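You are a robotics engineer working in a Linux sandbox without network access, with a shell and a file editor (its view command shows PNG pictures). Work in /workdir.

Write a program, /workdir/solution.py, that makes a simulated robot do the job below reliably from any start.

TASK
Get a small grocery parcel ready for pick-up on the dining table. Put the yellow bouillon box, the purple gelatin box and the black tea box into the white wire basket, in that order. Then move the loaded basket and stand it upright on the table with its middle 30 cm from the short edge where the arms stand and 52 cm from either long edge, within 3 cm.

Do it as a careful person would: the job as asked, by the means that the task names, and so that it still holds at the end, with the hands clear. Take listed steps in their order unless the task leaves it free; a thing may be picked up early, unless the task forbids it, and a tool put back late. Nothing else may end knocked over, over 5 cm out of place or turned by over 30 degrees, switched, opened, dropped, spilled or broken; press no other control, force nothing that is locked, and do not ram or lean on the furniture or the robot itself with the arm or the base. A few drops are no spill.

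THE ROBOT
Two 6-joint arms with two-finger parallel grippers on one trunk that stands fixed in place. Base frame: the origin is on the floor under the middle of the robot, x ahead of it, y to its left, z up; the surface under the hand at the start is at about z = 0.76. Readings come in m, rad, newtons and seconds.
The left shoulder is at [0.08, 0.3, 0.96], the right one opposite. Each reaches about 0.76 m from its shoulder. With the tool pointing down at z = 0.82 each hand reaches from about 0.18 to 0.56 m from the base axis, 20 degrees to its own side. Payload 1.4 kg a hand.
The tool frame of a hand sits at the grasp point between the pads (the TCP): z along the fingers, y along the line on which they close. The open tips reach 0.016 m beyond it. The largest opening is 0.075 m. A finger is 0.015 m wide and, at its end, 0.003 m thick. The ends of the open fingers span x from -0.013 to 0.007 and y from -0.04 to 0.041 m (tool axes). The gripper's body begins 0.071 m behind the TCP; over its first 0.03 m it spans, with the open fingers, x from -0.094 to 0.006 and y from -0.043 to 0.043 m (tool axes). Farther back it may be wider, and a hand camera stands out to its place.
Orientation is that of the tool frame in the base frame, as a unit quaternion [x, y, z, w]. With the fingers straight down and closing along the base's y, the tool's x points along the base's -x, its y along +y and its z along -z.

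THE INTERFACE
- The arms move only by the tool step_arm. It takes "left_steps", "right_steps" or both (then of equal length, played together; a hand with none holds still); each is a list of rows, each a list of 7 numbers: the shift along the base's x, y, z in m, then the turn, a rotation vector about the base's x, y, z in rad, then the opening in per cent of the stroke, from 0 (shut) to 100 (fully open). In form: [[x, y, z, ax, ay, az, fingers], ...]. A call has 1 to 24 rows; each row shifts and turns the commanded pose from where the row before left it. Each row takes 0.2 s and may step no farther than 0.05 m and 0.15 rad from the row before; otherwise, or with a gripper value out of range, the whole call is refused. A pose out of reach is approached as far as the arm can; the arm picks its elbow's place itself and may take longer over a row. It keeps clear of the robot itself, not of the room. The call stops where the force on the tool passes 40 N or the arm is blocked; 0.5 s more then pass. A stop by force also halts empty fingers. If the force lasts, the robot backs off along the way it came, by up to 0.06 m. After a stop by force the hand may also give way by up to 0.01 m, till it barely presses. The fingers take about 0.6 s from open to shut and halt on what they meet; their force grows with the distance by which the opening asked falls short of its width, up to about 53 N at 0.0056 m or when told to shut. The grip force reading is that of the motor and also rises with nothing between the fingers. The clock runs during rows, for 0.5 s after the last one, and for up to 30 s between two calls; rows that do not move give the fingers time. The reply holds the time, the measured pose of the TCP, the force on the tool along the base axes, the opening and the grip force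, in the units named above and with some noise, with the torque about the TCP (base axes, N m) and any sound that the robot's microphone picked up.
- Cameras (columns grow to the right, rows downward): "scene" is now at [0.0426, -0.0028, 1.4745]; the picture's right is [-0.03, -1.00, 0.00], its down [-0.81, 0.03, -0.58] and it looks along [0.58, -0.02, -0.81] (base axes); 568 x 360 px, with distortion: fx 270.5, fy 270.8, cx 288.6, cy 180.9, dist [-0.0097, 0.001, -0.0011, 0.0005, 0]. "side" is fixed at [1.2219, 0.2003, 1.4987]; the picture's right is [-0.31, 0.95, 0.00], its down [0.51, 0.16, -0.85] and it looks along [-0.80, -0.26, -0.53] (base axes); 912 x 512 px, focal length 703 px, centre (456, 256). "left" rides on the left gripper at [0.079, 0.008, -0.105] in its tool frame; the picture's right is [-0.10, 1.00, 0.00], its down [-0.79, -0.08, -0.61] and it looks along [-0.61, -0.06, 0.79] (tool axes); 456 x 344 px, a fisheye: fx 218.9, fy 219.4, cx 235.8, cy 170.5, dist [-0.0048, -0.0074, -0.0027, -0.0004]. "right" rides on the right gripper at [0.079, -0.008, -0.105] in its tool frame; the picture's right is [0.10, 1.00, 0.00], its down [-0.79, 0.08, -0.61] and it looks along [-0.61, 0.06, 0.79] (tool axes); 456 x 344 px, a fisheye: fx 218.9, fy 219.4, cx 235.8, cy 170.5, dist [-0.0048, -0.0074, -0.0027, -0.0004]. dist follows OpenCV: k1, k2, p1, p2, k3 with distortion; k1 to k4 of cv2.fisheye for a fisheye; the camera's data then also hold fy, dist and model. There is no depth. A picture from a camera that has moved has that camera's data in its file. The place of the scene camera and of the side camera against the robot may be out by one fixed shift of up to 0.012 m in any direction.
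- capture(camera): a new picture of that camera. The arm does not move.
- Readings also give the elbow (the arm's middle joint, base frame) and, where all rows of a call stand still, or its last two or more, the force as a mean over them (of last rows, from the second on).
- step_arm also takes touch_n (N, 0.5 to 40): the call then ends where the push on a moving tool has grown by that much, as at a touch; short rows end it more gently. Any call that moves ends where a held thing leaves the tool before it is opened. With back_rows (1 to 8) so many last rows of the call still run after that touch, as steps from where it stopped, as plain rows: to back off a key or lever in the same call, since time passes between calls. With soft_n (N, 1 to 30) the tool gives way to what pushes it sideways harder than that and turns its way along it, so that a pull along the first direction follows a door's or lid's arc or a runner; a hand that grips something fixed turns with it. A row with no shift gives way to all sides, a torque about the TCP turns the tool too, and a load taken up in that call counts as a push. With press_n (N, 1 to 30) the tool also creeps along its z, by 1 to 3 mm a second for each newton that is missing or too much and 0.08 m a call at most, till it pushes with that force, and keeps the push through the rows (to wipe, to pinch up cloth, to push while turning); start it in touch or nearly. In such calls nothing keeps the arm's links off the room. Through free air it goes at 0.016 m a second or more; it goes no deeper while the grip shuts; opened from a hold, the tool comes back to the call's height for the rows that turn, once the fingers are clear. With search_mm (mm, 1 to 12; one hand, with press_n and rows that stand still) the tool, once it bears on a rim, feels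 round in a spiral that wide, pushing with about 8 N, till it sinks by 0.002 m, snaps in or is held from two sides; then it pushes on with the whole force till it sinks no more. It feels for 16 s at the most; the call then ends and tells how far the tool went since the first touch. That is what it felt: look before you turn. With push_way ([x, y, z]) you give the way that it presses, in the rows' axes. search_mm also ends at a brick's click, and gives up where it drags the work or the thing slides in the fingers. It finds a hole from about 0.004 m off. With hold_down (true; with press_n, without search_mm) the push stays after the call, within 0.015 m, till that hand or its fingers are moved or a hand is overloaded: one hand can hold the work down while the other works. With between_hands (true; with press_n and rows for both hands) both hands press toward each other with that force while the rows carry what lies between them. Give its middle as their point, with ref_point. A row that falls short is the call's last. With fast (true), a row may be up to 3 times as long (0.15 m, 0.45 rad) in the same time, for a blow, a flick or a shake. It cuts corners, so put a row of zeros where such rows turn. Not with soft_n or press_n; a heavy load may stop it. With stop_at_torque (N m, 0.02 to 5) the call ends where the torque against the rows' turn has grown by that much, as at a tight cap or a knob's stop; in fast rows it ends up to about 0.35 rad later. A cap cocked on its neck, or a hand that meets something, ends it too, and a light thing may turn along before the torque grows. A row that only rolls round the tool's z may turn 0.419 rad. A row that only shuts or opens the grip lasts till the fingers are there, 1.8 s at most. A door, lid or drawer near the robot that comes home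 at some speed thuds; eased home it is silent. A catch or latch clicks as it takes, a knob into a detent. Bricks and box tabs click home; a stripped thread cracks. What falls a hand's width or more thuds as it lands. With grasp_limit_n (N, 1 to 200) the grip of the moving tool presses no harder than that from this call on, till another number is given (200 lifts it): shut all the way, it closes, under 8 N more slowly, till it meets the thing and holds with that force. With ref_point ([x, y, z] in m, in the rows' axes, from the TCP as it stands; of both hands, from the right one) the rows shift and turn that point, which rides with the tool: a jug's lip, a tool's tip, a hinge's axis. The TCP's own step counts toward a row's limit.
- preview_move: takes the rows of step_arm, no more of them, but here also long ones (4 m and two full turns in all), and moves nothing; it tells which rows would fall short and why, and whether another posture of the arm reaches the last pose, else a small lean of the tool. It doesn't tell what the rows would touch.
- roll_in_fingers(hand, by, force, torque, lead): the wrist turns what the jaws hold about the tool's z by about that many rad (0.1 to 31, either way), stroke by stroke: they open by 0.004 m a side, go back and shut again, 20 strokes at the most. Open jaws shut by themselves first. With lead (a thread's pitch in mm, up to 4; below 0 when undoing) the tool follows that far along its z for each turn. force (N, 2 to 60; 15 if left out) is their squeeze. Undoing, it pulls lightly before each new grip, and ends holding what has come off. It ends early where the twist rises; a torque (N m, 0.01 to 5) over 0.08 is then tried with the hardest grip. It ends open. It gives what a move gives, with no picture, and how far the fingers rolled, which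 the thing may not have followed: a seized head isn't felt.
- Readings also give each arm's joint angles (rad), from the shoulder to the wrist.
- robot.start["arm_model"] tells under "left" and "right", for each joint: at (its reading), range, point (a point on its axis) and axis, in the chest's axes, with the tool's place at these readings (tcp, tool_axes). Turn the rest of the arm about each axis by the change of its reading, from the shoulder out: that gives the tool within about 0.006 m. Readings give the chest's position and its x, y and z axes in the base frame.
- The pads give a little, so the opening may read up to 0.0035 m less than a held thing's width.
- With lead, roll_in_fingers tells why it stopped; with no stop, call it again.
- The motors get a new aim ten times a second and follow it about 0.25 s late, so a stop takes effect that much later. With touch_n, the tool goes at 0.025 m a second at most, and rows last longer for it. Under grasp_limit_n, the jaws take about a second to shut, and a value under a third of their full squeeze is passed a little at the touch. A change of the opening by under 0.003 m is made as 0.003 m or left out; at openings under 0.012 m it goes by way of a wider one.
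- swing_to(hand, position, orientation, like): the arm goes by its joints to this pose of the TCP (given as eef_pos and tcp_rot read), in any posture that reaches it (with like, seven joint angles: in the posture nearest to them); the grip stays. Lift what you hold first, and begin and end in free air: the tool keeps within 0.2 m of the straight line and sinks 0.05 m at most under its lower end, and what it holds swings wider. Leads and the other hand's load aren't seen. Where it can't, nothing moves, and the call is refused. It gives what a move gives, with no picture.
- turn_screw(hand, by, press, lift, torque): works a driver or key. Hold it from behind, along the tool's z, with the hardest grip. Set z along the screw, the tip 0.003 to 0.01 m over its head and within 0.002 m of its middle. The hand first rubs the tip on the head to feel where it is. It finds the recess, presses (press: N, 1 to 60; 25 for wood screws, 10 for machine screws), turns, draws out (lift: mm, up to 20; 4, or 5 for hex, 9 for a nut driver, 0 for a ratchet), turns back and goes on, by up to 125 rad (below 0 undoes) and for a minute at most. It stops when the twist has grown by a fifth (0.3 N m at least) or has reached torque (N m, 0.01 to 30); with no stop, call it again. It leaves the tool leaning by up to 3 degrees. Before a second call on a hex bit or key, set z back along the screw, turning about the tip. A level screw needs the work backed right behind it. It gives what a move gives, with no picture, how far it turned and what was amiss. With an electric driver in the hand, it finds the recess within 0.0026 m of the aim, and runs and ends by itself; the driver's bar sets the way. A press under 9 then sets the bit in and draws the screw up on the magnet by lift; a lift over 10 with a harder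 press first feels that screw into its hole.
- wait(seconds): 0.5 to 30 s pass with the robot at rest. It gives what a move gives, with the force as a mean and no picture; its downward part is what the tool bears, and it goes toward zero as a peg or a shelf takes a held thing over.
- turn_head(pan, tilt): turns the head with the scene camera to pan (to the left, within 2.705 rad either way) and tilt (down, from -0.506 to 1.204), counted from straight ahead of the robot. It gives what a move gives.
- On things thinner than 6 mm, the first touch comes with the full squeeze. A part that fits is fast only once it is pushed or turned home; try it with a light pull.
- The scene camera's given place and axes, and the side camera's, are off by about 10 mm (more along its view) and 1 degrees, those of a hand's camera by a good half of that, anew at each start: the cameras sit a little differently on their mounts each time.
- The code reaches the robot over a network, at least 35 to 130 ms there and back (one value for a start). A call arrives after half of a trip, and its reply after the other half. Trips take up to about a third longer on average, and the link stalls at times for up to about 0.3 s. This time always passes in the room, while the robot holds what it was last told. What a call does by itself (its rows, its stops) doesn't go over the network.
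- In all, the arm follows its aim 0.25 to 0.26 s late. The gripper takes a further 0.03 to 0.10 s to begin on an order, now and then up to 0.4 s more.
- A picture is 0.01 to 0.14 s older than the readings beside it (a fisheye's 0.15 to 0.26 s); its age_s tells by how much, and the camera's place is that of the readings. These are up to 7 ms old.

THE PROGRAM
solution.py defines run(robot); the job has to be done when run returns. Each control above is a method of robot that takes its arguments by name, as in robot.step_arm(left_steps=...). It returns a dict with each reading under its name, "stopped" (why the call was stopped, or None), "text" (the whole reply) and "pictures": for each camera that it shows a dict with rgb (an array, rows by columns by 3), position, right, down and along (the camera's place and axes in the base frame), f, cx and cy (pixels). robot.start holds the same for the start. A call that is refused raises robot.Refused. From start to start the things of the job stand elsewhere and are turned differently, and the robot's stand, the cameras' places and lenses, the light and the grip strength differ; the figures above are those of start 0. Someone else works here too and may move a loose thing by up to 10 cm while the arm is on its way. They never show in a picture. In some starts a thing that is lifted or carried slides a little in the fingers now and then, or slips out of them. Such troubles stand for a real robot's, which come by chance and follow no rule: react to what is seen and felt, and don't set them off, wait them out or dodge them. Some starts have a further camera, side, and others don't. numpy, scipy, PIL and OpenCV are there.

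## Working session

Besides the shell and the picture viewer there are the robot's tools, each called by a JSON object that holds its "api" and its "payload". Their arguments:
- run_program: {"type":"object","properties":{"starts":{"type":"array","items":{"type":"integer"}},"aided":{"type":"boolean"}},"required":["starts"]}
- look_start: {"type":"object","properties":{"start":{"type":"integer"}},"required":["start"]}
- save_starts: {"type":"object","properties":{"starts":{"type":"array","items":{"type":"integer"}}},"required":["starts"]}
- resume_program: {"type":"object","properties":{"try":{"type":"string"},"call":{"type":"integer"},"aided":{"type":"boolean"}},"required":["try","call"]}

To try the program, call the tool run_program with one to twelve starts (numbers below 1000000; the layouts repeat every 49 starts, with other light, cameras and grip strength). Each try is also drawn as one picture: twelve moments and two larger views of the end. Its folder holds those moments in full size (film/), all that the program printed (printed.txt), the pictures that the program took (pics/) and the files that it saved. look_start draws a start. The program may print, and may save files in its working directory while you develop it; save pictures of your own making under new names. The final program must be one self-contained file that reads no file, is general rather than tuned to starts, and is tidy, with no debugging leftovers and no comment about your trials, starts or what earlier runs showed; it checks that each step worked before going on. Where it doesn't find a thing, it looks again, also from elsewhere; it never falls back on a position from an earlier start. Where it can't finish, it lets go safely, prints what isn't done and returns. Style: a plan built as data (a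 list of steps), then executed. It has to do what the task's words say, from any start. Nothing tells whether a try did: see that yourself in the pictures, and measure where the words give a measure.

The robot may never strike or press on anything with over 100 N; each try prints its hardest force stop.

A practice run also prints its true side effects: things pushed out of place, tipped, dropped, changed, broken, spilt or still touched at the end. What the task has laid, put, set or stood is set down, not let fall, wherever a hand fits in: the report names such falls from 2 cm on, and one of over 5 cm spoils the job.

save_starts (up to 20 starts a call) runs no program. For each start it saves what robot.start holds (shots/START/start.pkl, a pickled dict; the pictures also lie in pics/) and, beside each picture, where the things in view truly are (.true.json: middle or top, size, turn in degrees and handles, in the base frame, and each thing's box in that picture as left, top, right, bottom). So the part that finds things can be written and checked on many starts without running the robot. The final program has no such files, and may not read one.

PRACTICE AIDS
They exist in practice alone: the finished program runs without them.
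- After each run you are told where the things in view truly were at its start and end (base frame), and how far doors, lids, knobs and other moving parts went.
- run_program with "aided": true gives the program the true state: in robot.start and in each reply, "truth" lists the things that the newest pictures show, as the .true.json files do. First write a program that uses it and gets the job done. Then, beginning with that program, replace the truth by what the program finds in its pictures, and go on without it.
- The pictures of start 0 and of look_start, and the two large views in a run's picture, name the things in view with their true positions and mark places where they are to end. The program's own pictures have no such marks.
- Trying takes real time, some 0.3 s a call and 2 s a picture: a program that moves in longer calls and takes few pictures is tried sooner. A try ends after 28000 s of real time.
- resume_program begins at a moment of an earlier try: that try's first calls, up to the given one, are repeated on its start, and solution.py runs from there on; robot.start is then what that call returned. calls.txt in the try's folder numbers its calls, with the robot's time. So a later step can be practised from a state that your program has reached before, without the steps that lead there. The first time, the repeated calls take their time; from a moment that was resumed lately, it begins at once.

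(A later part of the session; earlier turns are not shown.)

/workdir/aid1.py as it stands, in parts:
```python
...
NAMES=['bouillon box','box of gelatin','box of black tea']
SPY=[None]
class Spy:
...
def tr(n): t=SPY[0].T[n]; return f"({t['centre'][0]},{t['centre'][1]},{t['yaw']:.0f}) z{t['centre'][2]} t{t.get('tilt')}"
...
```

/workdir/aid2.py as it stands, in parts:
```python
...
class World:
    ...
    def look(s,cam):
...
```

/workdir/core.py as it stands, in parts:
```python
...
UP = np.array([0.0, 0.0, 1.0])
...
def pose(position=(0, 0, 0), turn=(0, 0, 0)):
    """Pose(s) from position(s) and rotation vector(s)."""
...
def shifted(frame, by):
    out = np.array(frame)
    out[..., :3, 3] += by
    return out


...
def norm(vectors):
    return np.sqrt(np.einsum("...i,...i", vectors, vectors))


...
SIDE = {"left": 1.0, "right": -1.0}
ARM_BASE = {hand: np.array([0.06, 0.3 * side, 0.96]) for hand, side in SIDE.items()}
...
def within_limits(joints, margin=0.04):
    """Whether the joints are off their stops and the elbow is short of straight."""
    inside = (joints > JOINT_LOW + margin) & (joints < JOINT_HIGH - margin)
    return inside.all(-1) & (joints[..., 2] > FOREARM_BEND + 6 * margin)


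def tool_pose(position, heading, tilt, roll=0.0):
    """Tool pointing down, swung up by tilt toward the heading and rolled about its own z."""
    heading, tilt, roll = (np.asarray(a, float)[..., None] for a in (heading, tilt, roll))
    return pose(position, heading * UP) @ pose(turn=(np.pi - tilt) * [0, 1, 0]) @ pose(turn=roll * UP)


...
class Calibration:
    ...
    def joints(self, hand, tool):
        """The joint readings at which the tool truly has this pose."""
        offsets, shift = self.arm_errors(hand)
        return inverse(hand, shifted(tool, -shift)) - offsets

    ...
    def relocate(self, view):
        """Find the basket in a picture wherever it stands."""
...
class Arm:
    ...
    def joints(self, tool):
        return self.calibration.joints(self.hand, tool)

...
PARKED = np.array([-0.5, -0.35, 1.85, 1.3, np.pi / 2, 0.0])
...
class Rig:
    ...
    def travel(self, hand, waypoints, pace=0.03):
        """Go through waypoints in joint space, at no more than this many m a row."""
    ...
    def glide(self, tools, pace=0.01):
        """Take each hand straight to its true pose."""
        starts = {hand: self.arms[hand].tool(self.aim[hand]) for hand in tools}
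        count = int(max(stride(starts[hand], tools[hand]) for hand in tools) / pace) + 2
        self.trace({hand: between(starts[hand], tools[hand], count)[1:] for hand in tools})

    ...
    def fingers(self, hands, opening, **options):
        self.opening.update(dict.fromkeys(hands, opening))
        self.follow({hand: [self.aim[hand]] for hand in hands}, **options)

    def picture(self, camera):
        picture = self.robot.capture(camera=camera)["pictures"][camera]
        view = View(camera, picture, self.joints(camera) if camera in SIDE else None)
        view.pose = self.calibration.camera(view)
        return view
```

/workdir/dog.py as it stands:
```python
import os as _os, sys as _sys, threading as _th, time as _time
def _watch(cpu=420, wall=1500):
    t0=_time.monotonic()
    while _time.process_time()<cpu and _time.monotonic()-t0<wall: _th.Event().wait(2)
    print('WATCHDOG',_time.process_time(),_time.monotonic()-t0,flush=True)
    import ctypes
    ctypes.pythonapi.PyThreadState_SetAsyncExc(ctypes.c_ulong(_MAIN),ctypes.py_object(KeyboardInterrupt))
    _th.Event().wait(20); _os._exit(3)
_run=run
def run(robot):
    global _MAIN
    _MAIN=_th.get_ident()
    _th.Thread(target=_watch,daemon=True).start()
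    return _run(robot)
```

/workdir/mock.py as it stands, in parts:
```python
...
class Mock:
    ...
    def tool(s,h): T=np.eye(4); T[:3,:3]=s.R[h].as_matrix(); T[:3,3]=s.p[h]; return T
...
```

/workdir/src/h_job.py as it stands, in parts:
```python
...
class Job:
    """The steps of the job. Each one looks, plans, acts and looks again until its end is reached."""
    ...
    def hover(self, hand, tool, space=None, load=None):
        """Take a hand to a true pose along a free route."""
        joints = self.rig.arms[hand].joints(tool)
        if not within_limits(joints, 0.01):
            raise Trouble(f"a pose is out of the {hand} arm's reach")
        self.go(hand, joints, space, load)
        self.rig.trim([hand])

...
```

{"api": "run_program", "payload": {"starts": [0,1,4,6,7,9,12,13,29,32,41,48], "aided": true}}

```text
start 0: the program ran to its end; ended at 309 s after 187 calls; force stops 0; side effects: none; picture: runs/010_start0/film.png
truly, at the start (base frame, m): bouillon box middle [0.525, 0.343, 0.796], turned -93.0 degrees; chest basket top [0.501, 0.083, 0.766], turned 0.0 degrees; box of gelatin middle [0.461, -0.387, 0.797], turned 25.0 degrees; box of black tea middle [0.694, -0.309, 0.797], turned 40.0 degrees; freezer basket middle [0.501, 0.083, 0.845], turned 0.0 degrees; dining table top [1.36, -0.07, 0.76], turned -90.0 degrees
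truly, at the end (base frame, m): bouillon box middle [0.625, 0.038, 0.802], turned 88.0 degrees; chest basket top [0.638, -0.072, 0.766], turned 0.0 degrees; box of gelatin middle [0.679, -0.028, 0.803], turned 67.0 degrees; box of black tea middle [0.627, -0.145, 0.803], turned -71.0 degrees; freezer basket middle [0.638, -0.072, 0.845], turned 0.0 degrees; dining table top [1.36, -0.07, 0.76], turned -90.0 degrees
39 lon box left c7.3 tilt 21 askew [0. 0. 0.] down 1.5 held [ 1 -2 -4] 1 held [-4  1 -4] 1 set 3.0 put (0.486,0.200,87) (0.489,0.192,87) z0.802 t0
64 gelatin right c6.3 tilt 57 askew [ 0. -0.  0.] down 1.3 held [0 2 1] 1 held [ 6 -1 -3] 1 set 5.4 put (0.542,0.131,67) (0.543,0.126,66) z0.803 t0
87 shift [] [ 0.459 -0.001]
98 handles [0.006 0.006] [0.042 0.009]
110 carried (0.459,-0.001,0) (0.46,-0.003,0) z0.845 t0
115 ack tea right c2.0T tilt 59 askew [ 0. -0.  0.] down 5.2 held [ 0  5 -2] 2 held [-5  1  2] 0 set 4.3 put (0.459,-0.404,-82) (0.464,-0.406,-82) z0.797 t0
140 ack tea right c0.7 tilt 14 askew [0. 0. 0.] down 1.4 held [ 0  1 -2] 1 held [-3  2  0] 0 set 2.4 put (0.445,-0.075,-71) (0.449,-0.076,-71) z0.803 t0
172 handles [0.006 0.006] [0.147 0.222]
184 carried (0.640,-0.070,0) (0.638,-0.072,0) z0.845 t0

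start 1: the program ran to its end; ended at 235 s after 136 calls; force stops 0; side effects: none; picture: runs/010_start1/film.png
truly, at the start (base frame, m): bouillon box middle [0.468, 0.423, 0.796], turned -146.0 degrees; chest basket top [0.501, 0.132, 0.766], turned 0.0 degrees; box of gelatin middle [0.412, -0.31, 0.797], turned 66.0 degrees; box of black tea middle [0.54, -0.327, 0.797], turned 51.0 degrees; freezer basket middle [0.501, 0.132, 0.845], turned 0.0 degrees; dining table top [1.36, 0.03, 0.76], turned -90.0 degrees
truly, at the end (base frame, m): bouillon box middle [0.668, -0.077, 0.802], turned 91.0 degrees; chest basket top [0.639, 0.028, 0.766], turned 0.0 degrees; box of gelatin middle [0.594, -0.081, 0.803], turned -167.0 degrees; box of black tea middle [0.638, 0.114, 0.803], turned 73.0 degrees; freezer basket middle [0.639, 0.028, 0.845], turned 0.0 degrees; dining table top [1.36, 0.03, 0.76], turned -90.0 degrees
40 lon box left c6.6 tilt 33 askew [-0.  0. -0.] down 1.4 held [1 1 2] 1 held [ 5 -3  1] 1 set 4.6 put (0.534,0.023,91) (0.531,0.027,91) z0.802 t0
62 gelatin right c7.1 tilt 12 askew [11. -0. -3.] down 1.0 held [ 1  1 -3] 9 held [1 2 7] 1 set 7.9 put (0.460,0.021,-166) (0.457,0.023,-167) z0.803 t0
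86 ack tea right c1.5 tilt 57 askew [0. 0. 0.] down 0.6 held [2 3 0] 1 held [8 1 1] 1 set 7.9 put (0.500,0.218,73) (0.5,0.218,73) z0.803 t0
121 handles [0.006 0.009] [0.108 0.14 ]
133 carried (0.640,0.030,0) (0.639,0.028,0) z0.845 t0

start 4: the program ran to its end; ended at 292 s after 174 calls; force stops 0; side effects: none; picture: runs/010_start4/film.png
truly, at the start (base frame, m): bouillon box middle [0.477, 0.267, 0.796], turned 145.0 degrees; chest basket top [0.564, -0.133, 0.766], turned 0.0 degrees; box of gelatin middle [0.498, -0.414, 0.797], turned 168.0 degrees; box of black tea middle [0.625, -0.432, 0.797], turned -47.0 degrees; freezer basket middle [0.564, -0.133, 0.845], turned 0.0 degrees; dining table top [1.41, -0.02, 0.76], turned -90.0 degrees
truly, at the end (base frame, m): bouillon box middle [0.719, 0.006, 0.802], turned 128.0 degrees; chest basket top [0.688, -0.02, 0.766], turned 0.0 degrees; box of gelatin middle [0.662, 0.094, 0.803], turned -84.0 degrees; box of black tea middle [0.695, -0.111, 0.803], turned -67.0 degrees; freezer basket middle [0.688, -0.02, 0.845], turned 0.0 degrees; dining table top [1.41, -0.02, 0.76], turned -90.0 degrees
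39 lon box left c9.4 tilt 56 askew [ 0. -0. -0.] down 0.8 held [ 0 -3  0] 2 held [3 3 0] 2 set 4.2 put (0.594,-0.110,128) (0.595,-0.108,128) z0.802 t0
68 gelatin right c6.5 tilt 43 askew [-0. -0. -0.] down 1.2 held [1 1 0] 1 held [3 1 1] 1 set 9.2 put (0.536,-0.019,-85) (0.537,-0.02,-84) z0.803 t0
93 shift [] [ 0.513 -0.011]
107 handles [0.006 0.006] [0.07  0.088]
119 carried (0.513,-0.011,-0) (0.512,-0.012,0) z0.845 t0
124 ack tea right c1.3 tilt 31 askew [0. 0. 0.] down 1.4 held [-4  2 -4] 1 held [-3  1 -3] 1 set 7.3 put (0.512,-0.103,-67) (0.518,-0.103,-67) z0.803 t0
160 handles [0.006 0.006] [0.367 0.175]
171 carried (0.690,-0.020,-0) (0.688,-0.02,0) z0.845 t0

start 6: the program ran to its end; ended at 432 s after 250 calls; force stops 0; side effects: none; picture: runs/010_start6/film.png
truly, at the start (base frame, m): bouillon box middle [0.554, 0.115, 0.796], turned 60.0 degrees; chest basket top [0.515, -0.207, 0.766], turned 0.0 degrees; box of gelatin middle [0.501, -0.472, 0.797], turned 161.0 degrees; box of black tea middle [0.678, -0.378, 0.797], turned 105.0 degrees; freezer basket middle [0.515, -0.207, 0.845], turned 0.0 degrees; dining table top [1.41, -0.02, 0.76], turned -90.0 degrees
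truly, at the end (base frame, m): bouillon box middle [0.722, -0.06, 0.802], turned -58.0 degrees; chest basket top [0.691, -0.017, 0.766], turned -2.0 degrees; box of gelatin middle [0.662, -0.075, 0.803], turned 102.0 degrees; box of black tea middle [0.687, 0.062, 0.803], turned -113.0 degrees; freezer basket middle [0.691, -0.017, 0.845], turned -2.0 degrees; dining table top [1.41, -0.02, 0.76], turned -90.0 degrees
39 lon box right c8.0 tilt 52 askew [14.  0. 11.] down 1.2 held [-1  2 -1] 2 held [-1  2 -2] 3 set 3.6 put (0.546,-0.249,-55) (0.547,-0.249,-56) z0.802 t0
66 gelatin right c5.7 tilt 13 askew [-0. -0.  0.] down 0.4 held [-4  3 -5] 1 held [-3  1 -6] 1 set 1.3 put (0.484,-0.263,104) (0.488,-0.265,103) z0.803 t0
91 shift [] [0.504 0.002]
107 handles [0.006 0.006] [0.011 0.069]
118 carried (0.504,0.002,1) (0.505,0.003,0) z0.845 t0
127 MOVED ack tea (0.678,-0.378,105) (0.639,-0.315,106) z0.797 t0
box of black tea: things are not where they were
141 MOVED ack tea (0.674,-0.298,155) (0.686,-0.287,135) z0.797 t0
141 push (0.639,-0.315,106) -> (0.674,-0.298,155) (0.686,-0.287,135) z0.797 t0 len 0.082
155 MOVED ack tea (0.707,-0.265,178) (0.709,-0.252,162) z0.797 t0
155 push (0.686,-0.287,135) -> (0.707,-0.265,178) (0.709,-0.252,162) z0.797 t0 len 0.071
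161 shift [7.825] [0.502 0.035]
177 handles [0.006 0.006] [0.061 0.016]
189 carried (0.502,0.035,-1) (0.507,0.036,-1) z0.845 t0
194 ack tea right c4.9 tilt 52 askew [-0. -0.  0.] down 1.2 held [-1 -1  1] 2 held [ 0 -2  3] 0 set 3.8 put (0.500,0.113,-112) (0.503,0.116,-113) z0.803 t0
235 handles [0.006 0.006] [0.289 0.454]
247 carried (0.690,-0.020,-1) (0.691,-0.017,-2) z0.845 t0

start 7: the program ran to its end; ended at 438 s after 265 calls; force stops 0; side effects: none; picture: runs/010_start7/film.png
truly, at the start (base frame, m): bouillon box middle [0.569, 0.4, 0.796], turned 124.0 degrees; chest basket top [0.482, -0.047, 0.766], turned 0.0 degrees; box of gelatin middle [0.524, -0.358, 0.797], turned 30.0 degrees; box of black tea middle [0.737, -0.205, 0.797], turned -107.0 degrees; freezer basket middle [0.482, -0.047, 0.845], turned 0.0 degrees
truly, at the end (base frame, m): bouillon box middle [0.527, 0.158, 0.802], turned -152.0 degrees; chest basket top [0.501, 0.126, 0.766], turned 1.0 degrees; box of gelatin middle [0.483, 0.231, 0.803], turned 79.0 degrees; box of black tea middle [0.835, -0.102, 0.797], turned -153.0 degrees; freezer basket middle [0.501, 0.126, 0.845], turned 1.0 degrees; dining table top [1.41, -0.07, 0.76], turned -90.0 degrees
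38 lon box left c6.9 tilt 19 askew [ 7. -0.  2.] down 1.2 held [ 0 -1 -2] 5 held [-5 -1  1] 0 set 8.4 put (0.510,-0.015,-153) (0.509,-0.016,-153) z0.802 t0
66 gelatin right c4.7 tilt 40 askew [ 0. -0.  0.] down 0.9 held [ 0  1 -2] 2 held [3 2 1] 1 set 7.3 put (0.469,0.059,78) (0.467,0.058,77) z0.803 t0
91 shift [] [0.52  0.067]
104 handles [0.006 0.006] [0.012 0.058]
116 carried (0.520,0.067,4) (0.521,0.068,4) z0.845 t0
131 MOVED ack tea (0.755,-0.151,-148) (0.754,-0.176,-117) z0.797 t0
131 push (0.737,-0.205,-107) -> (0.755,-0.151,-148) (0.754,-0.176,-117) z0.797 t0 len 0.087
145 push (0.754,-0.176,-117) -> (0.774,-0.140,-153) (0.774,-0.148,-128) z0.797 t0 len 0.071
151 shift [] [0.51  0.102]
164 handles [0.006 0.006] [0.038 0.037]
176 carried (0.510,0.102,4) (0.51,0.102,4) z0.845 t0
194 push (0.774,-0.148,-128) -> (0.799,-0.121,-151) (0.801,-0.122,-141) z0.797 t0 len 0.052
209 push (0.802,-0.121,-141) -> (0.830,-0.099,-168) (0.835,-0.102,-153) z0.797 t0 len 0.055
box of black tea: it cannot be taken where it is
box of black tea: it cannot be taken where it is
box of black tea: it cannot be taken where it is
235 shift [] [0.502 0.124]
251 handles [0.006 0.006] [0.045 0.028]
263 carried (0.502,0.124,2) (0.501,0.126,1) z0.845 t0
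END the box of black tea is not in the basket

start 9: the program ran to its end; ended at 409 s after 244 calls; force stops 0; side effects: none; picture: runs/010_start9/film.png
truly, at the start (base frame, m): bouillon box middle [0.437, 0.442, 0.796], turned -158.0 degrees; chest basket top [0.5, 0.127, 0.766], turned 0.0 degrees; box of gelatin middle [0.574, -0.163, 0.797], turned -88.0 degrees; box of black tea middle [0.708, -0.039, 0.797], turned 112.0 degrees; freezer basket middle [0.5, 0.127, 0.845], turned 0.0 degrees
truly, at the end (base frame, m): bouillon box middle [0.613, 0.098, 0.802], turned 175.0 degrees; chest basket top [0.642, -0.017, 0.766], turned -1.0 degrees; box of gelatin middle [0.624, 0.012, 0.803], turned -93.0 degrees; box of black tea middle [0.635, -0.116, 0.803], turned 94.0 degrees; freezer basket middle [0.642, -0.017, 0.845], turned -1.0 degrees; dining table top [1.36, -0.02, 0.76], turned -90.0 degrees
39 lon box left c7.5 tilt 8 askew [ 0. -0. -0.] down 1.2 held [ 0 -1  0] 1 held [ 2  0 -2] 1 set 3.5 put (0.469,0.241,176) (0.47,0.242,175) z0.802 t0
62 gelatin right c5.8 tilt 55 askew [ 1.  0. -1.] down 1.1 held [-1 -1  1] 1 held [3 0 1] 1 set 3.9 put (0.481,0.157,-92) (0.482,0.156,-92) z0.803 t0
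88 shift [] [0.456 0.204]
102 handles [0.007 0.006] [0.07  0.013]
114 carried (0.456,0.204,-0) (0.459,0.205,0) z0.845 t0
128 MOVED ack tea (0.756,-0.031,163) (0.754,-0.008,136) z0.797 t0
128 push (0.708,-0.039,112) -> (0.756,-0.031,163) (0.754,-0.008,136) z0.797 t0 len 0.084
135 ack tea left c8.1T tilt 65 askew [-0. -0. -0.] down 2.9 held [45 -5  1] 0 box of black tea: stopped in row 1 (left hand): the held thing left the tool; the commanded pose is now the measured one
153 MOVED ack tea (0.754,-0.008,136) (0.734,0.001,135) z0.797 t0
161 ack tea left c3.5T tilt 58 askew [ 0. -0. -0.] down 1.2 held [-8 -4 -4] 0 held [-8  0 -5] 3 set 6.7 put (0.451,-0.100,158) (0.451,-0.1,159) z0.797 t0
187 ack tea left c0.5 tilt 28 askew [-0. -0. -0.] down 0.5 held [1 0 1] 1 held [-1 -2  3] 0 set 4.2 put (0.451,0.110,95) (0.452,0.106,94) z0.803 t0
228 handles [0.006 0.006] [0.173 0.239]
241 carried (0.640,-0.020,-0) (0.642,-0.017,-1) z0.845 t0

start 12: the program ran to its end; ended at 232 s after 142 calls; force stops 0; side effects: none; picture: runs/010_start12/film.png
truly, at the start (base frame, m): bouillon box middle [0.757, 0.31, 0.796], turned -24.0 degrees; chest basket top [0.555, 0.101, 0.766], turned -45.0 degrees; box of gelatin middle [0.329, -0.241, 0.797], turned -136.0 degrees; box of black tea middle [0.535, -0.271, 0.797], turned 1.0 degrees; freezer basket middle [0.555, 0.101, 0.845], turned -45.0 degrees; dining table top [1.089, -0.693, 0.76], turned -135.0 degrees
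truly, at the end (base frame, m): bouillon box middle [0.61, -0.071, 0.802], turned 73.0 degrees; chest basket top [0.582, -0.186, 0.766], turned -29.0 degrees; box of gelatin middle [0.558, -0.306, 0.803], turned -31.0 degrees; box of black tea middle [0.606, -0.182, 0.803], turned 37.0 degrees; freezer basket middle [0.582, -0.186, 0.845], turned -29.0 degrees; dining table top [1.089, -0.693, 0.76], turned -135.0 degrees
38 lon box left c7.2 tilt 59 askew [ 2. -0.  1.] down 1.2 held [ 0 -2 -1] 2 held [2 1 4] 2 set 5.7 put (0.610,0.201,58) (0.613,0.204,57) z0.802 t0
66 gelatin right c3.5 tilt 22 askew [ 0. -0.  0.] down 0.7 held [ 0 -3  0] 1 held [2 5 4] 5 set 3.9 put (0.499,-0.002,-46) (0.499,-0.008,-47) z0.803 t0
91 ack tea right c1.5 tilt 48 askew [ 0. -0.  0.] down 0.9 held [ 1 -1  1] 1 held [24 -4 22] 12 set 30.9 put (0.570,0.097,21) (0.579,0.098,22) z0.803 t0
127 handles [0.006 0.006] [1.973 0.034]
139 carried (0.580,-0.184,-30) (0.582,-0.186,-29) z0.845 t0

start 13: the program ran to its end; ended at 274 s after 161 calls; force stops 0; side effects: none; picture: runs/010_start13/film.png
truly, at the start (base frame, m): bouillon box middle [0.483, 0.328, 0.796], turned -58.0 degrees; chest basket top [0.48, 0.043, 0.766], turned 0.0 degrees; box of gelatin middle [0.512, -0.374, 0.797], turned -130.0 degrees; box of black tea middle [0.653, -0.372, 0.797], turned 102.0 degrees; freezer basket middle [0.48, 0.043, 0.845], turned 0.0 degrees; dining table top [1.41, 0.03, 0.76], turned -90.0 degrees
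truly, at the end (base frame, m): bouillon box middle [0.734, 0.145, 0.802], turned 53.0 degrees; chest basket top [0.691, 0.034, 0.766], turned 0.0 degrees; box of gelatin middle [0.661, 0.069, 0.803], turned -70.0 degrees; box of black tea middle [0.712, -0.062, 0.803], turned 129.0 degrees; freezer basket middle [0.691, 0.034, 0.845], turned 0.0 degrees; dining table top [1.41, 0.03, 0.76], turned -90.0 degrees
40 lon box left c5.9 tilt 29 askew [ 0. -0. -0.] down 0.3 held [-1  0  0] 1 held [-3  0  1] 0 set 5.5 put (0.522,0.157,53) (0.523,0.155,53) z0.802 t0
69 gelatin right c4.7 tilt 28 askew [ 0. -0.  0.] down 1.1 held [ 3  1 -2] 1 held [-3  0 -2] 1 set 5.8 put (0.447,0.081,-70) (0.45,0.079,-70) z0.803 t0
105 MOVED ack tea (0.696,-0.347,153) (0.711,-0.341,133) z0.797 t0
105 push (0.653,-0.372,102) -> (0.696,-0.347,153) (0.711,-0.341,133) z0.797 t0 len 0.090
111 ack tea right c6.9 tilt 60 askew [-0. -0.  0.] down 0.7 held [ 0 -1 -1] 2 held [-2  2 -2] 0 set 6.3 put (0.497,-0.055,129) (0.5,-0.053,129) z0.803 t0
146 handles [0.006 0.006] [0.28  0.208]
158 carried (0.690,0.030,-0) (0.691,0.034,0) z0.845 t0

start 29: the program ran to its end; ended at 295 s after 167 calls; force stops 0; side effects: none; picture: runs/010_start29/film.png
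truly, at the start (base frame, m): bouillon box middle [0.598, 0.437, 0.796], turned -80.0 degrees; chest basket top [0.502, 0.058, 0.766], turned 0.0 degrees; box of gelatin middle [0.523, -0.273, 0.797], turned 94.0 degrees; box of black tea middle [0.752, -0.326, 0.797], turned -177.0 degrees; freezer basket middle [0.502, 0.058, 0.845], turned 0.0 degrees
truly, at the end (base frame, m): bouillon box middle [0.66, 0.093, 0.802], turned -88.0 degrees; chest basket top [0.687, -0.019, 0.766], turned 0.0 degrees; box of gelatin middle [0.722, -0.136, 0.803], turned -48.0 degrees; box of black tea middle [0.703, -0.003, 0.803], turned -121.0 degrees; freezer basket middle [0.687, -0.019, 0.845], turned 0.0 degrees; dining table top [1.41, -0.02, 0.76], turned -90.0 degrees
39 lon box left c2.9T tilt 7 askew [-13.   0.   2.] down 7.2 held [-1 -2 -6] 11 held [-2  1 -7] 2 set 7.7 put (0.482,0.411,118) (0.485,0.413,120) z0.796 t0
66 lon box left c4.1 tilt 18 askew [ 0. -0.  0.] down 3.1 held [-1  1 -3] 1 held [ 1 -2  0] 1 set 4.1 put (0.474,0.170,-88) (0.475,0.17,-87) z0.802 t0
95 gelatin right c3.5 tilt 23 askew [-0.  0.  0.] down 0.4 held [ 0  0 -3] 0 held [-1  2 -2] 0 set 1.7 put (0.542,-0.056,-48) (0.538,-0.058,-47) z0.803 t0
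117 ack tea right c1.5 tilt 57 askew [-0.  0.  0.] down 0.9 held [-1  0  0] 2 held [-1  0 -3] 0 set 2.2 put (0.519,0.074,-120) (0.519,0.074,-120) z0.803 t0
152 handles [0.006 0.006] [0.285 0.194]
164 carried (0.690,-0.020,-0) (0.687,-0.019,0) z0.845 t0

start 32: the program ran to its end; ended at 355 s after 204 calls; force stops 0; side effects: none; picture: runs/010_start32/film.png
truly, at the start (base frame, m): bouillon box middle [0.404, 0.292, 0.796], turned 50.0 degrees; chest basket top [0.601, 0.001, 0.766], turned 0.0 degrees; box of gelatin middle [0.466, -0.132, 0.797], turned -95.0 degrees; box of black tea middle [0.523, -0.392, 0.797], turned 125.0 degrees; freezer basket middle [0.601, 0.001, 0.845], turned 0.0 degrees
truly, at the end (base frame, m): bouillon box middle [0.589, 0.027, 0.802], turned 97.0 degrees; chest basket top [0.641, -0.069, 0.766], turned 12.0 degrees; box of gelatin middle [0.672, -0.022, 0.803], turned 67.0 degrees; box of black tea middle [0.647, -0.151, 0.803], turned -57.0 degrees; freezer basket middle [0.641, -0.069, 0.845], turned 12.0 degrees; dining table top [1.36, -0.07, 0.76], turned -90.0 degrees
41 lon box right c14.4 tilt 63 askew [0. 0. 0.] down 1.0 held [-2  0  0] 2 held [ 4 -2  0] 2 set 6.9 put (0.568,0.105,86) (0.57,0.105,85) z0.802 t0
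68 shift [] [0.564 0.193]
82 handles [0.006 0.006] [0.113 0.132]
94 carried (0.564,0.193,12) (0.565,0.194,12) z0.845 t0
99 gelatin left c7.6 tilt 55 askew [-12.   0.  -9.] down 1.2 held [ 0  1 -1] 2 held [-5 -2  1] 1 set 7.0 put (0.587,0.238,67) (0.595,0.24,67) z0.803 t0
127 ack tea right c0.1T tilt 12 askew [ 0. -0.  0.] down 1.2 held [ 5  3 36] 0 held [ 5 -2 37] 2 set 36.6 put (0.469,-0.103,-57) (0.47,-0.101,-57) z0.797 t0
151 ack tea left c0.7 tilt 33 askew [0. 0. 0.] down 1.1 held [-1  3 -1] 1 held [-2  0 -1] 4 set 4.7 put (0.569,0.112,-58) (0.571,0.111,-57) z0.803 t0
188 handles [0.006 0.006] [0.057 0.426]
201 carried (0.640,-0.070,12) (0.641,-0.069,12) z0.845 t0

start 41: the program ran to its end; ended at 379 s after 221 calls; force stops 0; side effects: none; picture: runs/010_start41/film.png
truly, at the start (base frame, m): bouillon box middle [0.485, 0.169, 0.796], turned 49.0 degrees; chest basket top [0.579, -0.201, 0.766], turned 0.0 degrees; box of gelatin middle [0.432, -0.488, 0.797], turned 7.0 degrees; box of black tea middle [0.737, -0.403, 0.797], turned 94.0 degrees; freezer basket middle [0.579, -0.201, 0.845], turned 0.0 degrees
truly, at the end (base frame, m): bouillon box middle [0.544, -0.127, 0.802], turned -50.0 degrees; chest basket top [0.5, -0.006, 0.766], turned 1.0 degrees; box of gelatin middle [0.465, -0.083, 0.803], turned 79.0 degrees; box of black tea middle [0.856, -0.447, 0.797], turned 146.0 degrees; freezer basket middle [0.5, -0.006, 0.845], turned 1.0 degrees; dining table top [1.41, -0.02, 0.76], turned -90.0 degrees
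39 lon box right c7.3 tilt 52 askew [ 0. -0.  0.] down 1.4 held [-1 -4 -1] 2 held [-8 -1 -1] 0 set 8.5 put (0.618,-0.317,-51) (0.622,-0.323,-51) z0.802 t0
65 gelatin right c5.4 tilt 6 askew [ 0. -0.  0.] down 0.9 held [ 0 -2 -3] 0 held [ 2  0 -3] 0 set 3.2 put (0.547,-0.276,78) (0.544,-0.278,79) z0.803 t0
89 shift [] [ 0.499 -0.004]
105 handles [0.006 0.006] [0.069 0.115]
117 carried (0.499,-0.004,1) (0.5,-0.006,1) z0.845 t0
135 MOVED ack tea (0.785,-0.406,145) (0.788,-0.391,121) z0.797 t0
135 push (0.737,-0.403,94) -> (0.785,-0.406,145) (0.788,-0.391,121) z0.797 t0 len 0.085
152 MOVED ack tea (0.814,-0.435,167) (0.803,-0.405,126) z0.797 t0
152 push (0.788,-0.391,121) -> (0.814,-0.435,167) (0.803,-0.405,126) z0.797 t0 len 0.089
168 MOVED ack tea (0.831,-0.440,164) (0.828,-0.426,136) z0.797 t0
168 push (0.803,-0.405,126) -> (0.831,-0.440,164) (0.828,-0.426,136) z0.797 t0 len 0.075
185 push (0.828,-0.426,136) -> (0.854,-0.452,155) (0.856,-0.447,146) z0.797 t0 len 0.047
box of black tea: it cannot be taken where it is
box of black tea: it cannot be taken where it is
box of black tea: it cannot be taken where it is
box of black tea: it cannot be taken where it is
box of black tea: it cannot be taken where it is
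END the box of black tea is not in the basket

start 48: the program ran to its end; ended at 401 s after 233 calls; force stops 0; side effects: none; picture: runs/010_start48/film.png
truly, at the start (base frame, m): bouillon box middle [0.466, 0.387, 0.796], turned 87.0 degrees; chest basket top [0.664, 0.115, 0.766], turned 0.0 degrees; box of gelatin middle [0.46, -0.232, 0.797], turned 102.0 degrees; box of black tea middle [0.608, -0.149, 0.797], turned -162.0 degrees; freezer basket middle [0.664, 0.115, 0.845], turned 0.0 degrees; dining table top [1.41, -0.07, 0.76], turned -90.0 degrees
truly, at the end (base frame, m): bouillon box middle [0.651, -0.143, 0.802], turned 77.0 degrees; chest basket top [0.685, -0.068, 0.766], turned 0.0 degrees; box of gelatin middle [0.723, -0.18, 0.803], turned 112.0 degrees; box of black tea middle [0.699, 0.021, 0.803], turned -122.0 degrees; freezer basket middle [0.685, -0.068, 0.845], turned 0.0 degrees; dining table top [1.41, -0.07, 0.76], turned -90.0 degrees
40 lon box left c4.4T tilt 14 askew [0. 0. 0.] down 1.6 held [1 1 2] 1 held [1 1 1] 1 set 3.6 put (0.476,0.325,47) (0.476,0.325,47) z0.796 t0
66 shift [46.403] [0.531 0.084]
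81 handles [0.006 0.006] [0.356 0.178]
93 carried (0.531,0.084,7) (0.529,0.083,7) z0.845 t0
98 lon box left c8.7 tilt 19 askew [12.  0. -1.] down 0.5 held [ 0  1 -8] 11 held [-3  2 -8] 1 set 5.9 put (0.508,-0.001,86) (0.506,0.004,84) z0.802 t0
122 gelatin left c6.7 tilt 56 askew [-10.  -0.  -4.] down 0.4 held [-4 -1 -2] 3 held [-7 -3 -2] 1 set 0.6 put (0.583,-0.020,121) (0.581,-0.023,120) z0.803 t0
151 shift [] [0.504 0.14 ]
164 handles [0.006 0.006] [0.04  0.024]
175 carried (0.504,0.140,-0) (0.499,0.142,0) z0.845 t0
180 ack tea right c4.7 tilt 56 askew [ 0. -0. -0.] down 1.5 held [2 2 1] 2 held [ 8 -1  3] 1 set 9.7 put (0.513,0.230,-122) (0.514,0.231,-122) z0.803 t0
217 handles [0.006 0.006] [0.352 0.18 ]
230 carried (0.690,-0.070,-0) (0.685,-0.068,0) z0.845 t0
```

```bash
cd /workdir; cat > e4.py <<'EOF'
def run(robot):
    job=Job(Spy(robot)); g=job.rig; n=NAMES[2]; h='right'; a=g.arms[h]
    try:
        g.glide({hand: shifted(g.tool(hand), (0.965 - g.tool(hand)[2, 3]) * UP) for hand in SIDE}, 0.03)
        for hand in SIDE: g.travel(hand, [g.aim[hand], PARKED], 0.04)
        g.calibration.relocate(g.picture('scene')); job.world.look('scene'); g.fingers([h],0.,grasp_limit_n=16)
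        for along,depth,ang in ((0,.015,0),(.04,.02,0),(-.04,.03,.5)):
            b=job.world.boxes[n]; out=(b.middle-ARM_BASE[h])*[1,1,0]; out/=norm(out)
            p=b.middle+.0375*UP+along*b.pose[:3,0]+.015*b.pose[:3,1]*np.sign(b.pose[:3,1]@out); way=-(pose(turn=ang*UP)[:3,:3]@out)
            for tilt in np.radians(np.arange(15,70,5)):
                T=tool_pose(p,np.arctan2(out[1],out[0]),tilt)@pose((-.004,0,-.016))
                if within_limits(a.joints(np.array([shifted(T,.04*UP),shifted(T,-depth*UP)])),.07).all(): break
            print('drag',along,depth,'tilt',np.degrees(tilt).round(),tr(n)); job.hover(h,shifted(T,.03*UP)); g.glide({h:shifted(T,-depth*UP)},.005); o=g.tool(h)[:3,3]
            for k in range(4):
                if k: g.glide({h:shifted(T,-depth*UP+way*.02*k)},.005)
                g.picture(h); print('  ',((g.tool(h)[:3,3]-o)*1000).round(),((g.tool(h)-T)[2,3]*1000).round(),g.reading[h+'_wrist_force'],tr(n))
                if SPY[0].T[n]['tilt']>8: break
            g.glide({h:shifted(g.tool(h),.04*UP)}); job.world.boxes[n]=None; del job.world.boxes[n]; job.world.look(h)
    except (Trouble,Fallen) as e: print('END',e)
EOF
cat core.py src/h_job.py aid1.py aid2.py e4.py dog.py > solution.py; BLIND=1 timeout 130 python3 mock.py 13 | tail -5
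```

```text
   [0. 0. 0.] -32.0 [-0.3, 0.7, 0.2] (0.516,-0.354,105) z0.82 t0
   [-17. -10.   4.] -27.0 [-0.3, 0.7, 0.2] (0.499,-0.364,105) z0.823 t0
   [-35. -19.   4.] -28.0 [-0.3, 0.7, 0.2] (0.481,-0.373,105) z0.823 t0
   [-53. -28.   4.] -28.0 [-0.3, 0.7, 0.2] (0.463,-0.382,105) z0.823 t0
MOCK OK 13 calls 28 pics 17
```

{"api": "run_program", "payload": {"starts": [13,26,62], "aided": true}}

```text
start 13: the program ran to its end; ended at 51 s after 39 calls; force stops 0; side effects: none; picture: runs/011_start13/film.png
truly, at the start (base frame, m): bouillon box middle [0.483, 0.328, 0.796], turned -58.0 degrees; chest basket top [0.48, 0.043, 0.766], turned 0.0 degrees; box of gelatin middle [0.512, -0.374, 0.797], turned -130.0 degrees; box of black tea middle [0.653, -0.372, 0.797], turned 102.0 degrees; freezer basket middle [0.48, 0.043, 0.845], turned 0.0 degrees; dining table top [1.41, 0.03, 0.76], turned -90.0 degrees
truly, at the end (base frame, m): bouillon box middle [0.483, 0.328, 0.796], turned -58.0 degrees; chest basket top [0.48, 0.043, 0.766], turned 0.0 degrees; box of gelatin middle [0.509, -0.375, 0.797], turned -129.0 degrees; box of black tea middle [0.59, -0.364, 0.797], turned 114.0 degrees; freezer basket middle [0.48, 0.043, 0.845], turned 0.0 degrees; dining table top [1.41, 0.03, 0.76], turned -90.0 degrees
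drag 0 0.015 tilt 40.0 (0.653,-0.372,102) z0.797 t0
   [0. 0. 0.] 7.0 [0.8, -0.6, 4.2] (0.657,-0.371,102) z0.799 t4
   [-10.   0.   1.] 8.0 [6.3, -0.9, 2.4] (0.65,-0.372,103) z0.797 t0
   [-30.   3.   0.] 7.0 [6.5, -0.8, 2.1] (0.632,-0.37,105) z0.797 t0
   [-49.   3.  -0.] 7.0 [7.4, -0.8, 3.7] (0.614,-0.369,106) z0.797 t0
drag 0.04 0.02 tilt 25.0 (0.609,-0.368,106) z0.797 t0
   [0. 0. 0.] 4.0 [7.9, 0.7, 8.3] (0.615,-0.366,106) z0.801 t8
   [-11.  -1.  -0.] 4.0 [5.2, -0.6, 5.0] (0.61,-0.368,106) z0.797 t0
   [-20.   0.  -0.] 4.0 [5.6, -1.8, 4.0] (0.603,-0.367,108) z0.797 t0
   [-39.   3.  -1.] 4.0 [6.4, -0.8, 3.9] (0.59,-0.364,113) z0.797 t0
drag -0.04 0.03 tilt 30.0 (0.588,-0.363,114) z0.797 t0
   [0. 0. 0.] 4.0 [1.9, 0.6, 6.9] (0.597,-0.361,114) z0.803 t12

start 26: the program ran to its end; ended at 59 s after 44 calls; force stops 0; side effects: none; picture: runs/011_start26/film.png
truly, at the start (base frame, m): bouillon box middle [0.502, 0.337, 0.796], turned 121.0 degrees; chest basket top [0.467, -0.017, 0.766], turned 0.0 degrees; box of gelatin middle [0.521, -0.323, 0.797], turned -157.0 degrees; box of black tea middle [0.677, -0.322, 0.797], turned 73.0 degrees; freezer basket middle [0.467, -0.017, 0.845], turned 0.0 degrees
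truly, at the end (base frame, m): bouillon box middle [0.502, 0.337, 0.796], turned 121.0 degrees; chest basket top [0.467, -0.017, 0.766], turned 0.0 degrees; box of gelatin middle [0.511, -0.323, 0.797], turned -156.0 degrees; box of black tea middle [0.584, -0.337, 0.797], turned 71.0 degrees; freezer basket middle [0.467, -0.017, 0.845], turned 0.0 degrees; dining table top [1.41, -0.02, 0.76], turned -90.0 degrees
drag 0 0.015 tilt 40.0 (0.677,-0.322,73) z0.797 t0
   [0. 0. 0.] 15.0 [5.6, 0.3, 4.6] (0.68,-0.322,73) z0.799 t3
   [-17.   3.   1.] 16.0 [8.6, -0.6, 3.1] (0.668,-0.321,73) z0.797 t0
   [-36.   4.  -0.] 15.0 [8.0, -1.3, 3.3] (0.65,-0.319,73) z0.797 t0
   [-55.   4.  -0.] 15.0 [8.2, -0.3, 2.5] (0.631,-0.318,73) z0.797 t0
drag 0.04 0.02 tilt 35.0 (0.626,-0.318,73) z0.797 t0
   [0. 0. 0.] 12.0 [-0.5, -0.6, 5.1] (0.632,-0.319,73) z0.801 t8
   [-15.   3.   2.] 14.0 [6.0, -0.5, 4.1] (0.623,-0.318,74) z0.797 t0
   [-34.   2.  -0.] 12.0 [6.2, -0.8, 3.9] (0.606,-0.319,76) z0.797 t0
   [-53.   3.   1.] 13.0 [5.2, -1.3, 2.8] (0.593,-0.319,80) z0.797 t0
drag -0.04 0.03 tilt 25.0 (0.59,-0.32,82) z0.797 t0
   [0. 0. 0.] 5.0 [2.7, 0.1, 14.4] (0.591,-0.32,82) z0.797 t0
   [-3. -2.  2.] 7.0 [5.4, 1.2, 9.7] (0.592,-0.32,82) z0.797 t0
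   [-4. -4.  4.] 8.0 [4.2, 1.8, 8.1] (0.592,-0.321,82) z0.797 t0
   [-11. -21.   6.] 11.0 [5.3, 0.6, 6.3] (0.589,-0.331,82) z0.808 t11

start 62: the program ran to its end; ended at 49 s after 38 calls; force stops 0; side effects: none; picture: runs/011_start62/film.png
truly, at the start (base frame, m): bouillon box middle [0.483, 0.328, 0.796], turned -58.0 degrees; chest basket top [0.48, 0.043, 0.766], turned 0.0 degrees; box of gelatin middle [0.512, -0.374, 0.797], turned -130.0 degrees; box of black tea middle [0.653, -0.372, 0.797], turned 102.0 degrees; freezer basket middle [0.48, 0.043, 0.845], turned 0.0 degrees; dining table top [1.41, 0.03, 0.76], turned -90.0 degrees
truly, at the end (base frame, m): bouillon box middle [0.483, 0.328, 0.796], turned -58.0 degrees; chest basket top [0.48, 0.043, 0.766], turned 0.0 degrees; box of gelatin middle [0.51, -0.375, 0.797], turned -129.0 degrees; box of black tea middle [0.589, -0.362, 0.797], turned 112.0 degrees; freezer basket middle [0.48, 0.043, 0.845], turned 0.0 degrees; dining table top [1.41, 0.03, 0.76], turned -90.0 degrees
drag 0 0.015 tilt 40.0 (0.653,-0.372,102) z0.797 t0
   [0. 0. 0.] 7.0 [-1.8, -0.5, 3.5] (0.655,-0.372,103) z0.798 t1
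   [-10.   2.   1.] 8.0 [6.4, -0.2, 2.5] (0.648,-0.371,103) z0.797 t0
   [-30.   5.   0.] 7.0 [4.7, -0.1, 3.4] (0.632,-0.37,104) z0.797 t0
   [-50.   6.   0.] 7.0 [5.0, -2.1, 1.9] (0.615,-0.368,103) z0.797 t0
drag 0.04 0.02 tilt 25.0 (0.613,-0.368,104) z0.797 t0
   [0. 0. 0.] 4.0 [-2.9, 0.5, 7.0] (0.615,-0.367,104) z0.798 t2
   [-4. -1.  1.] 4.0 [5.2, -1.1, 5.3] (0.613,-0.367,103) z0.797 t0
   [-15.   2.   1.] 4.0 [6.3, -0.4, 4.0] (0.606,-0.366,106) z0.797 t0
   [-36.   5.   1.] 4.0 [6.4, -1.1, 4.1] (0.589,-0.362,111) z0.797 t0
drag -0.04 0.03 tilt 30.0 (0.588,-0.361,112) z0.797 t0
   [0. 0. 0.] 4.0 [-3.3, 1.7, 6.7] (0.596,-0.359,112) z0.803 t12
```

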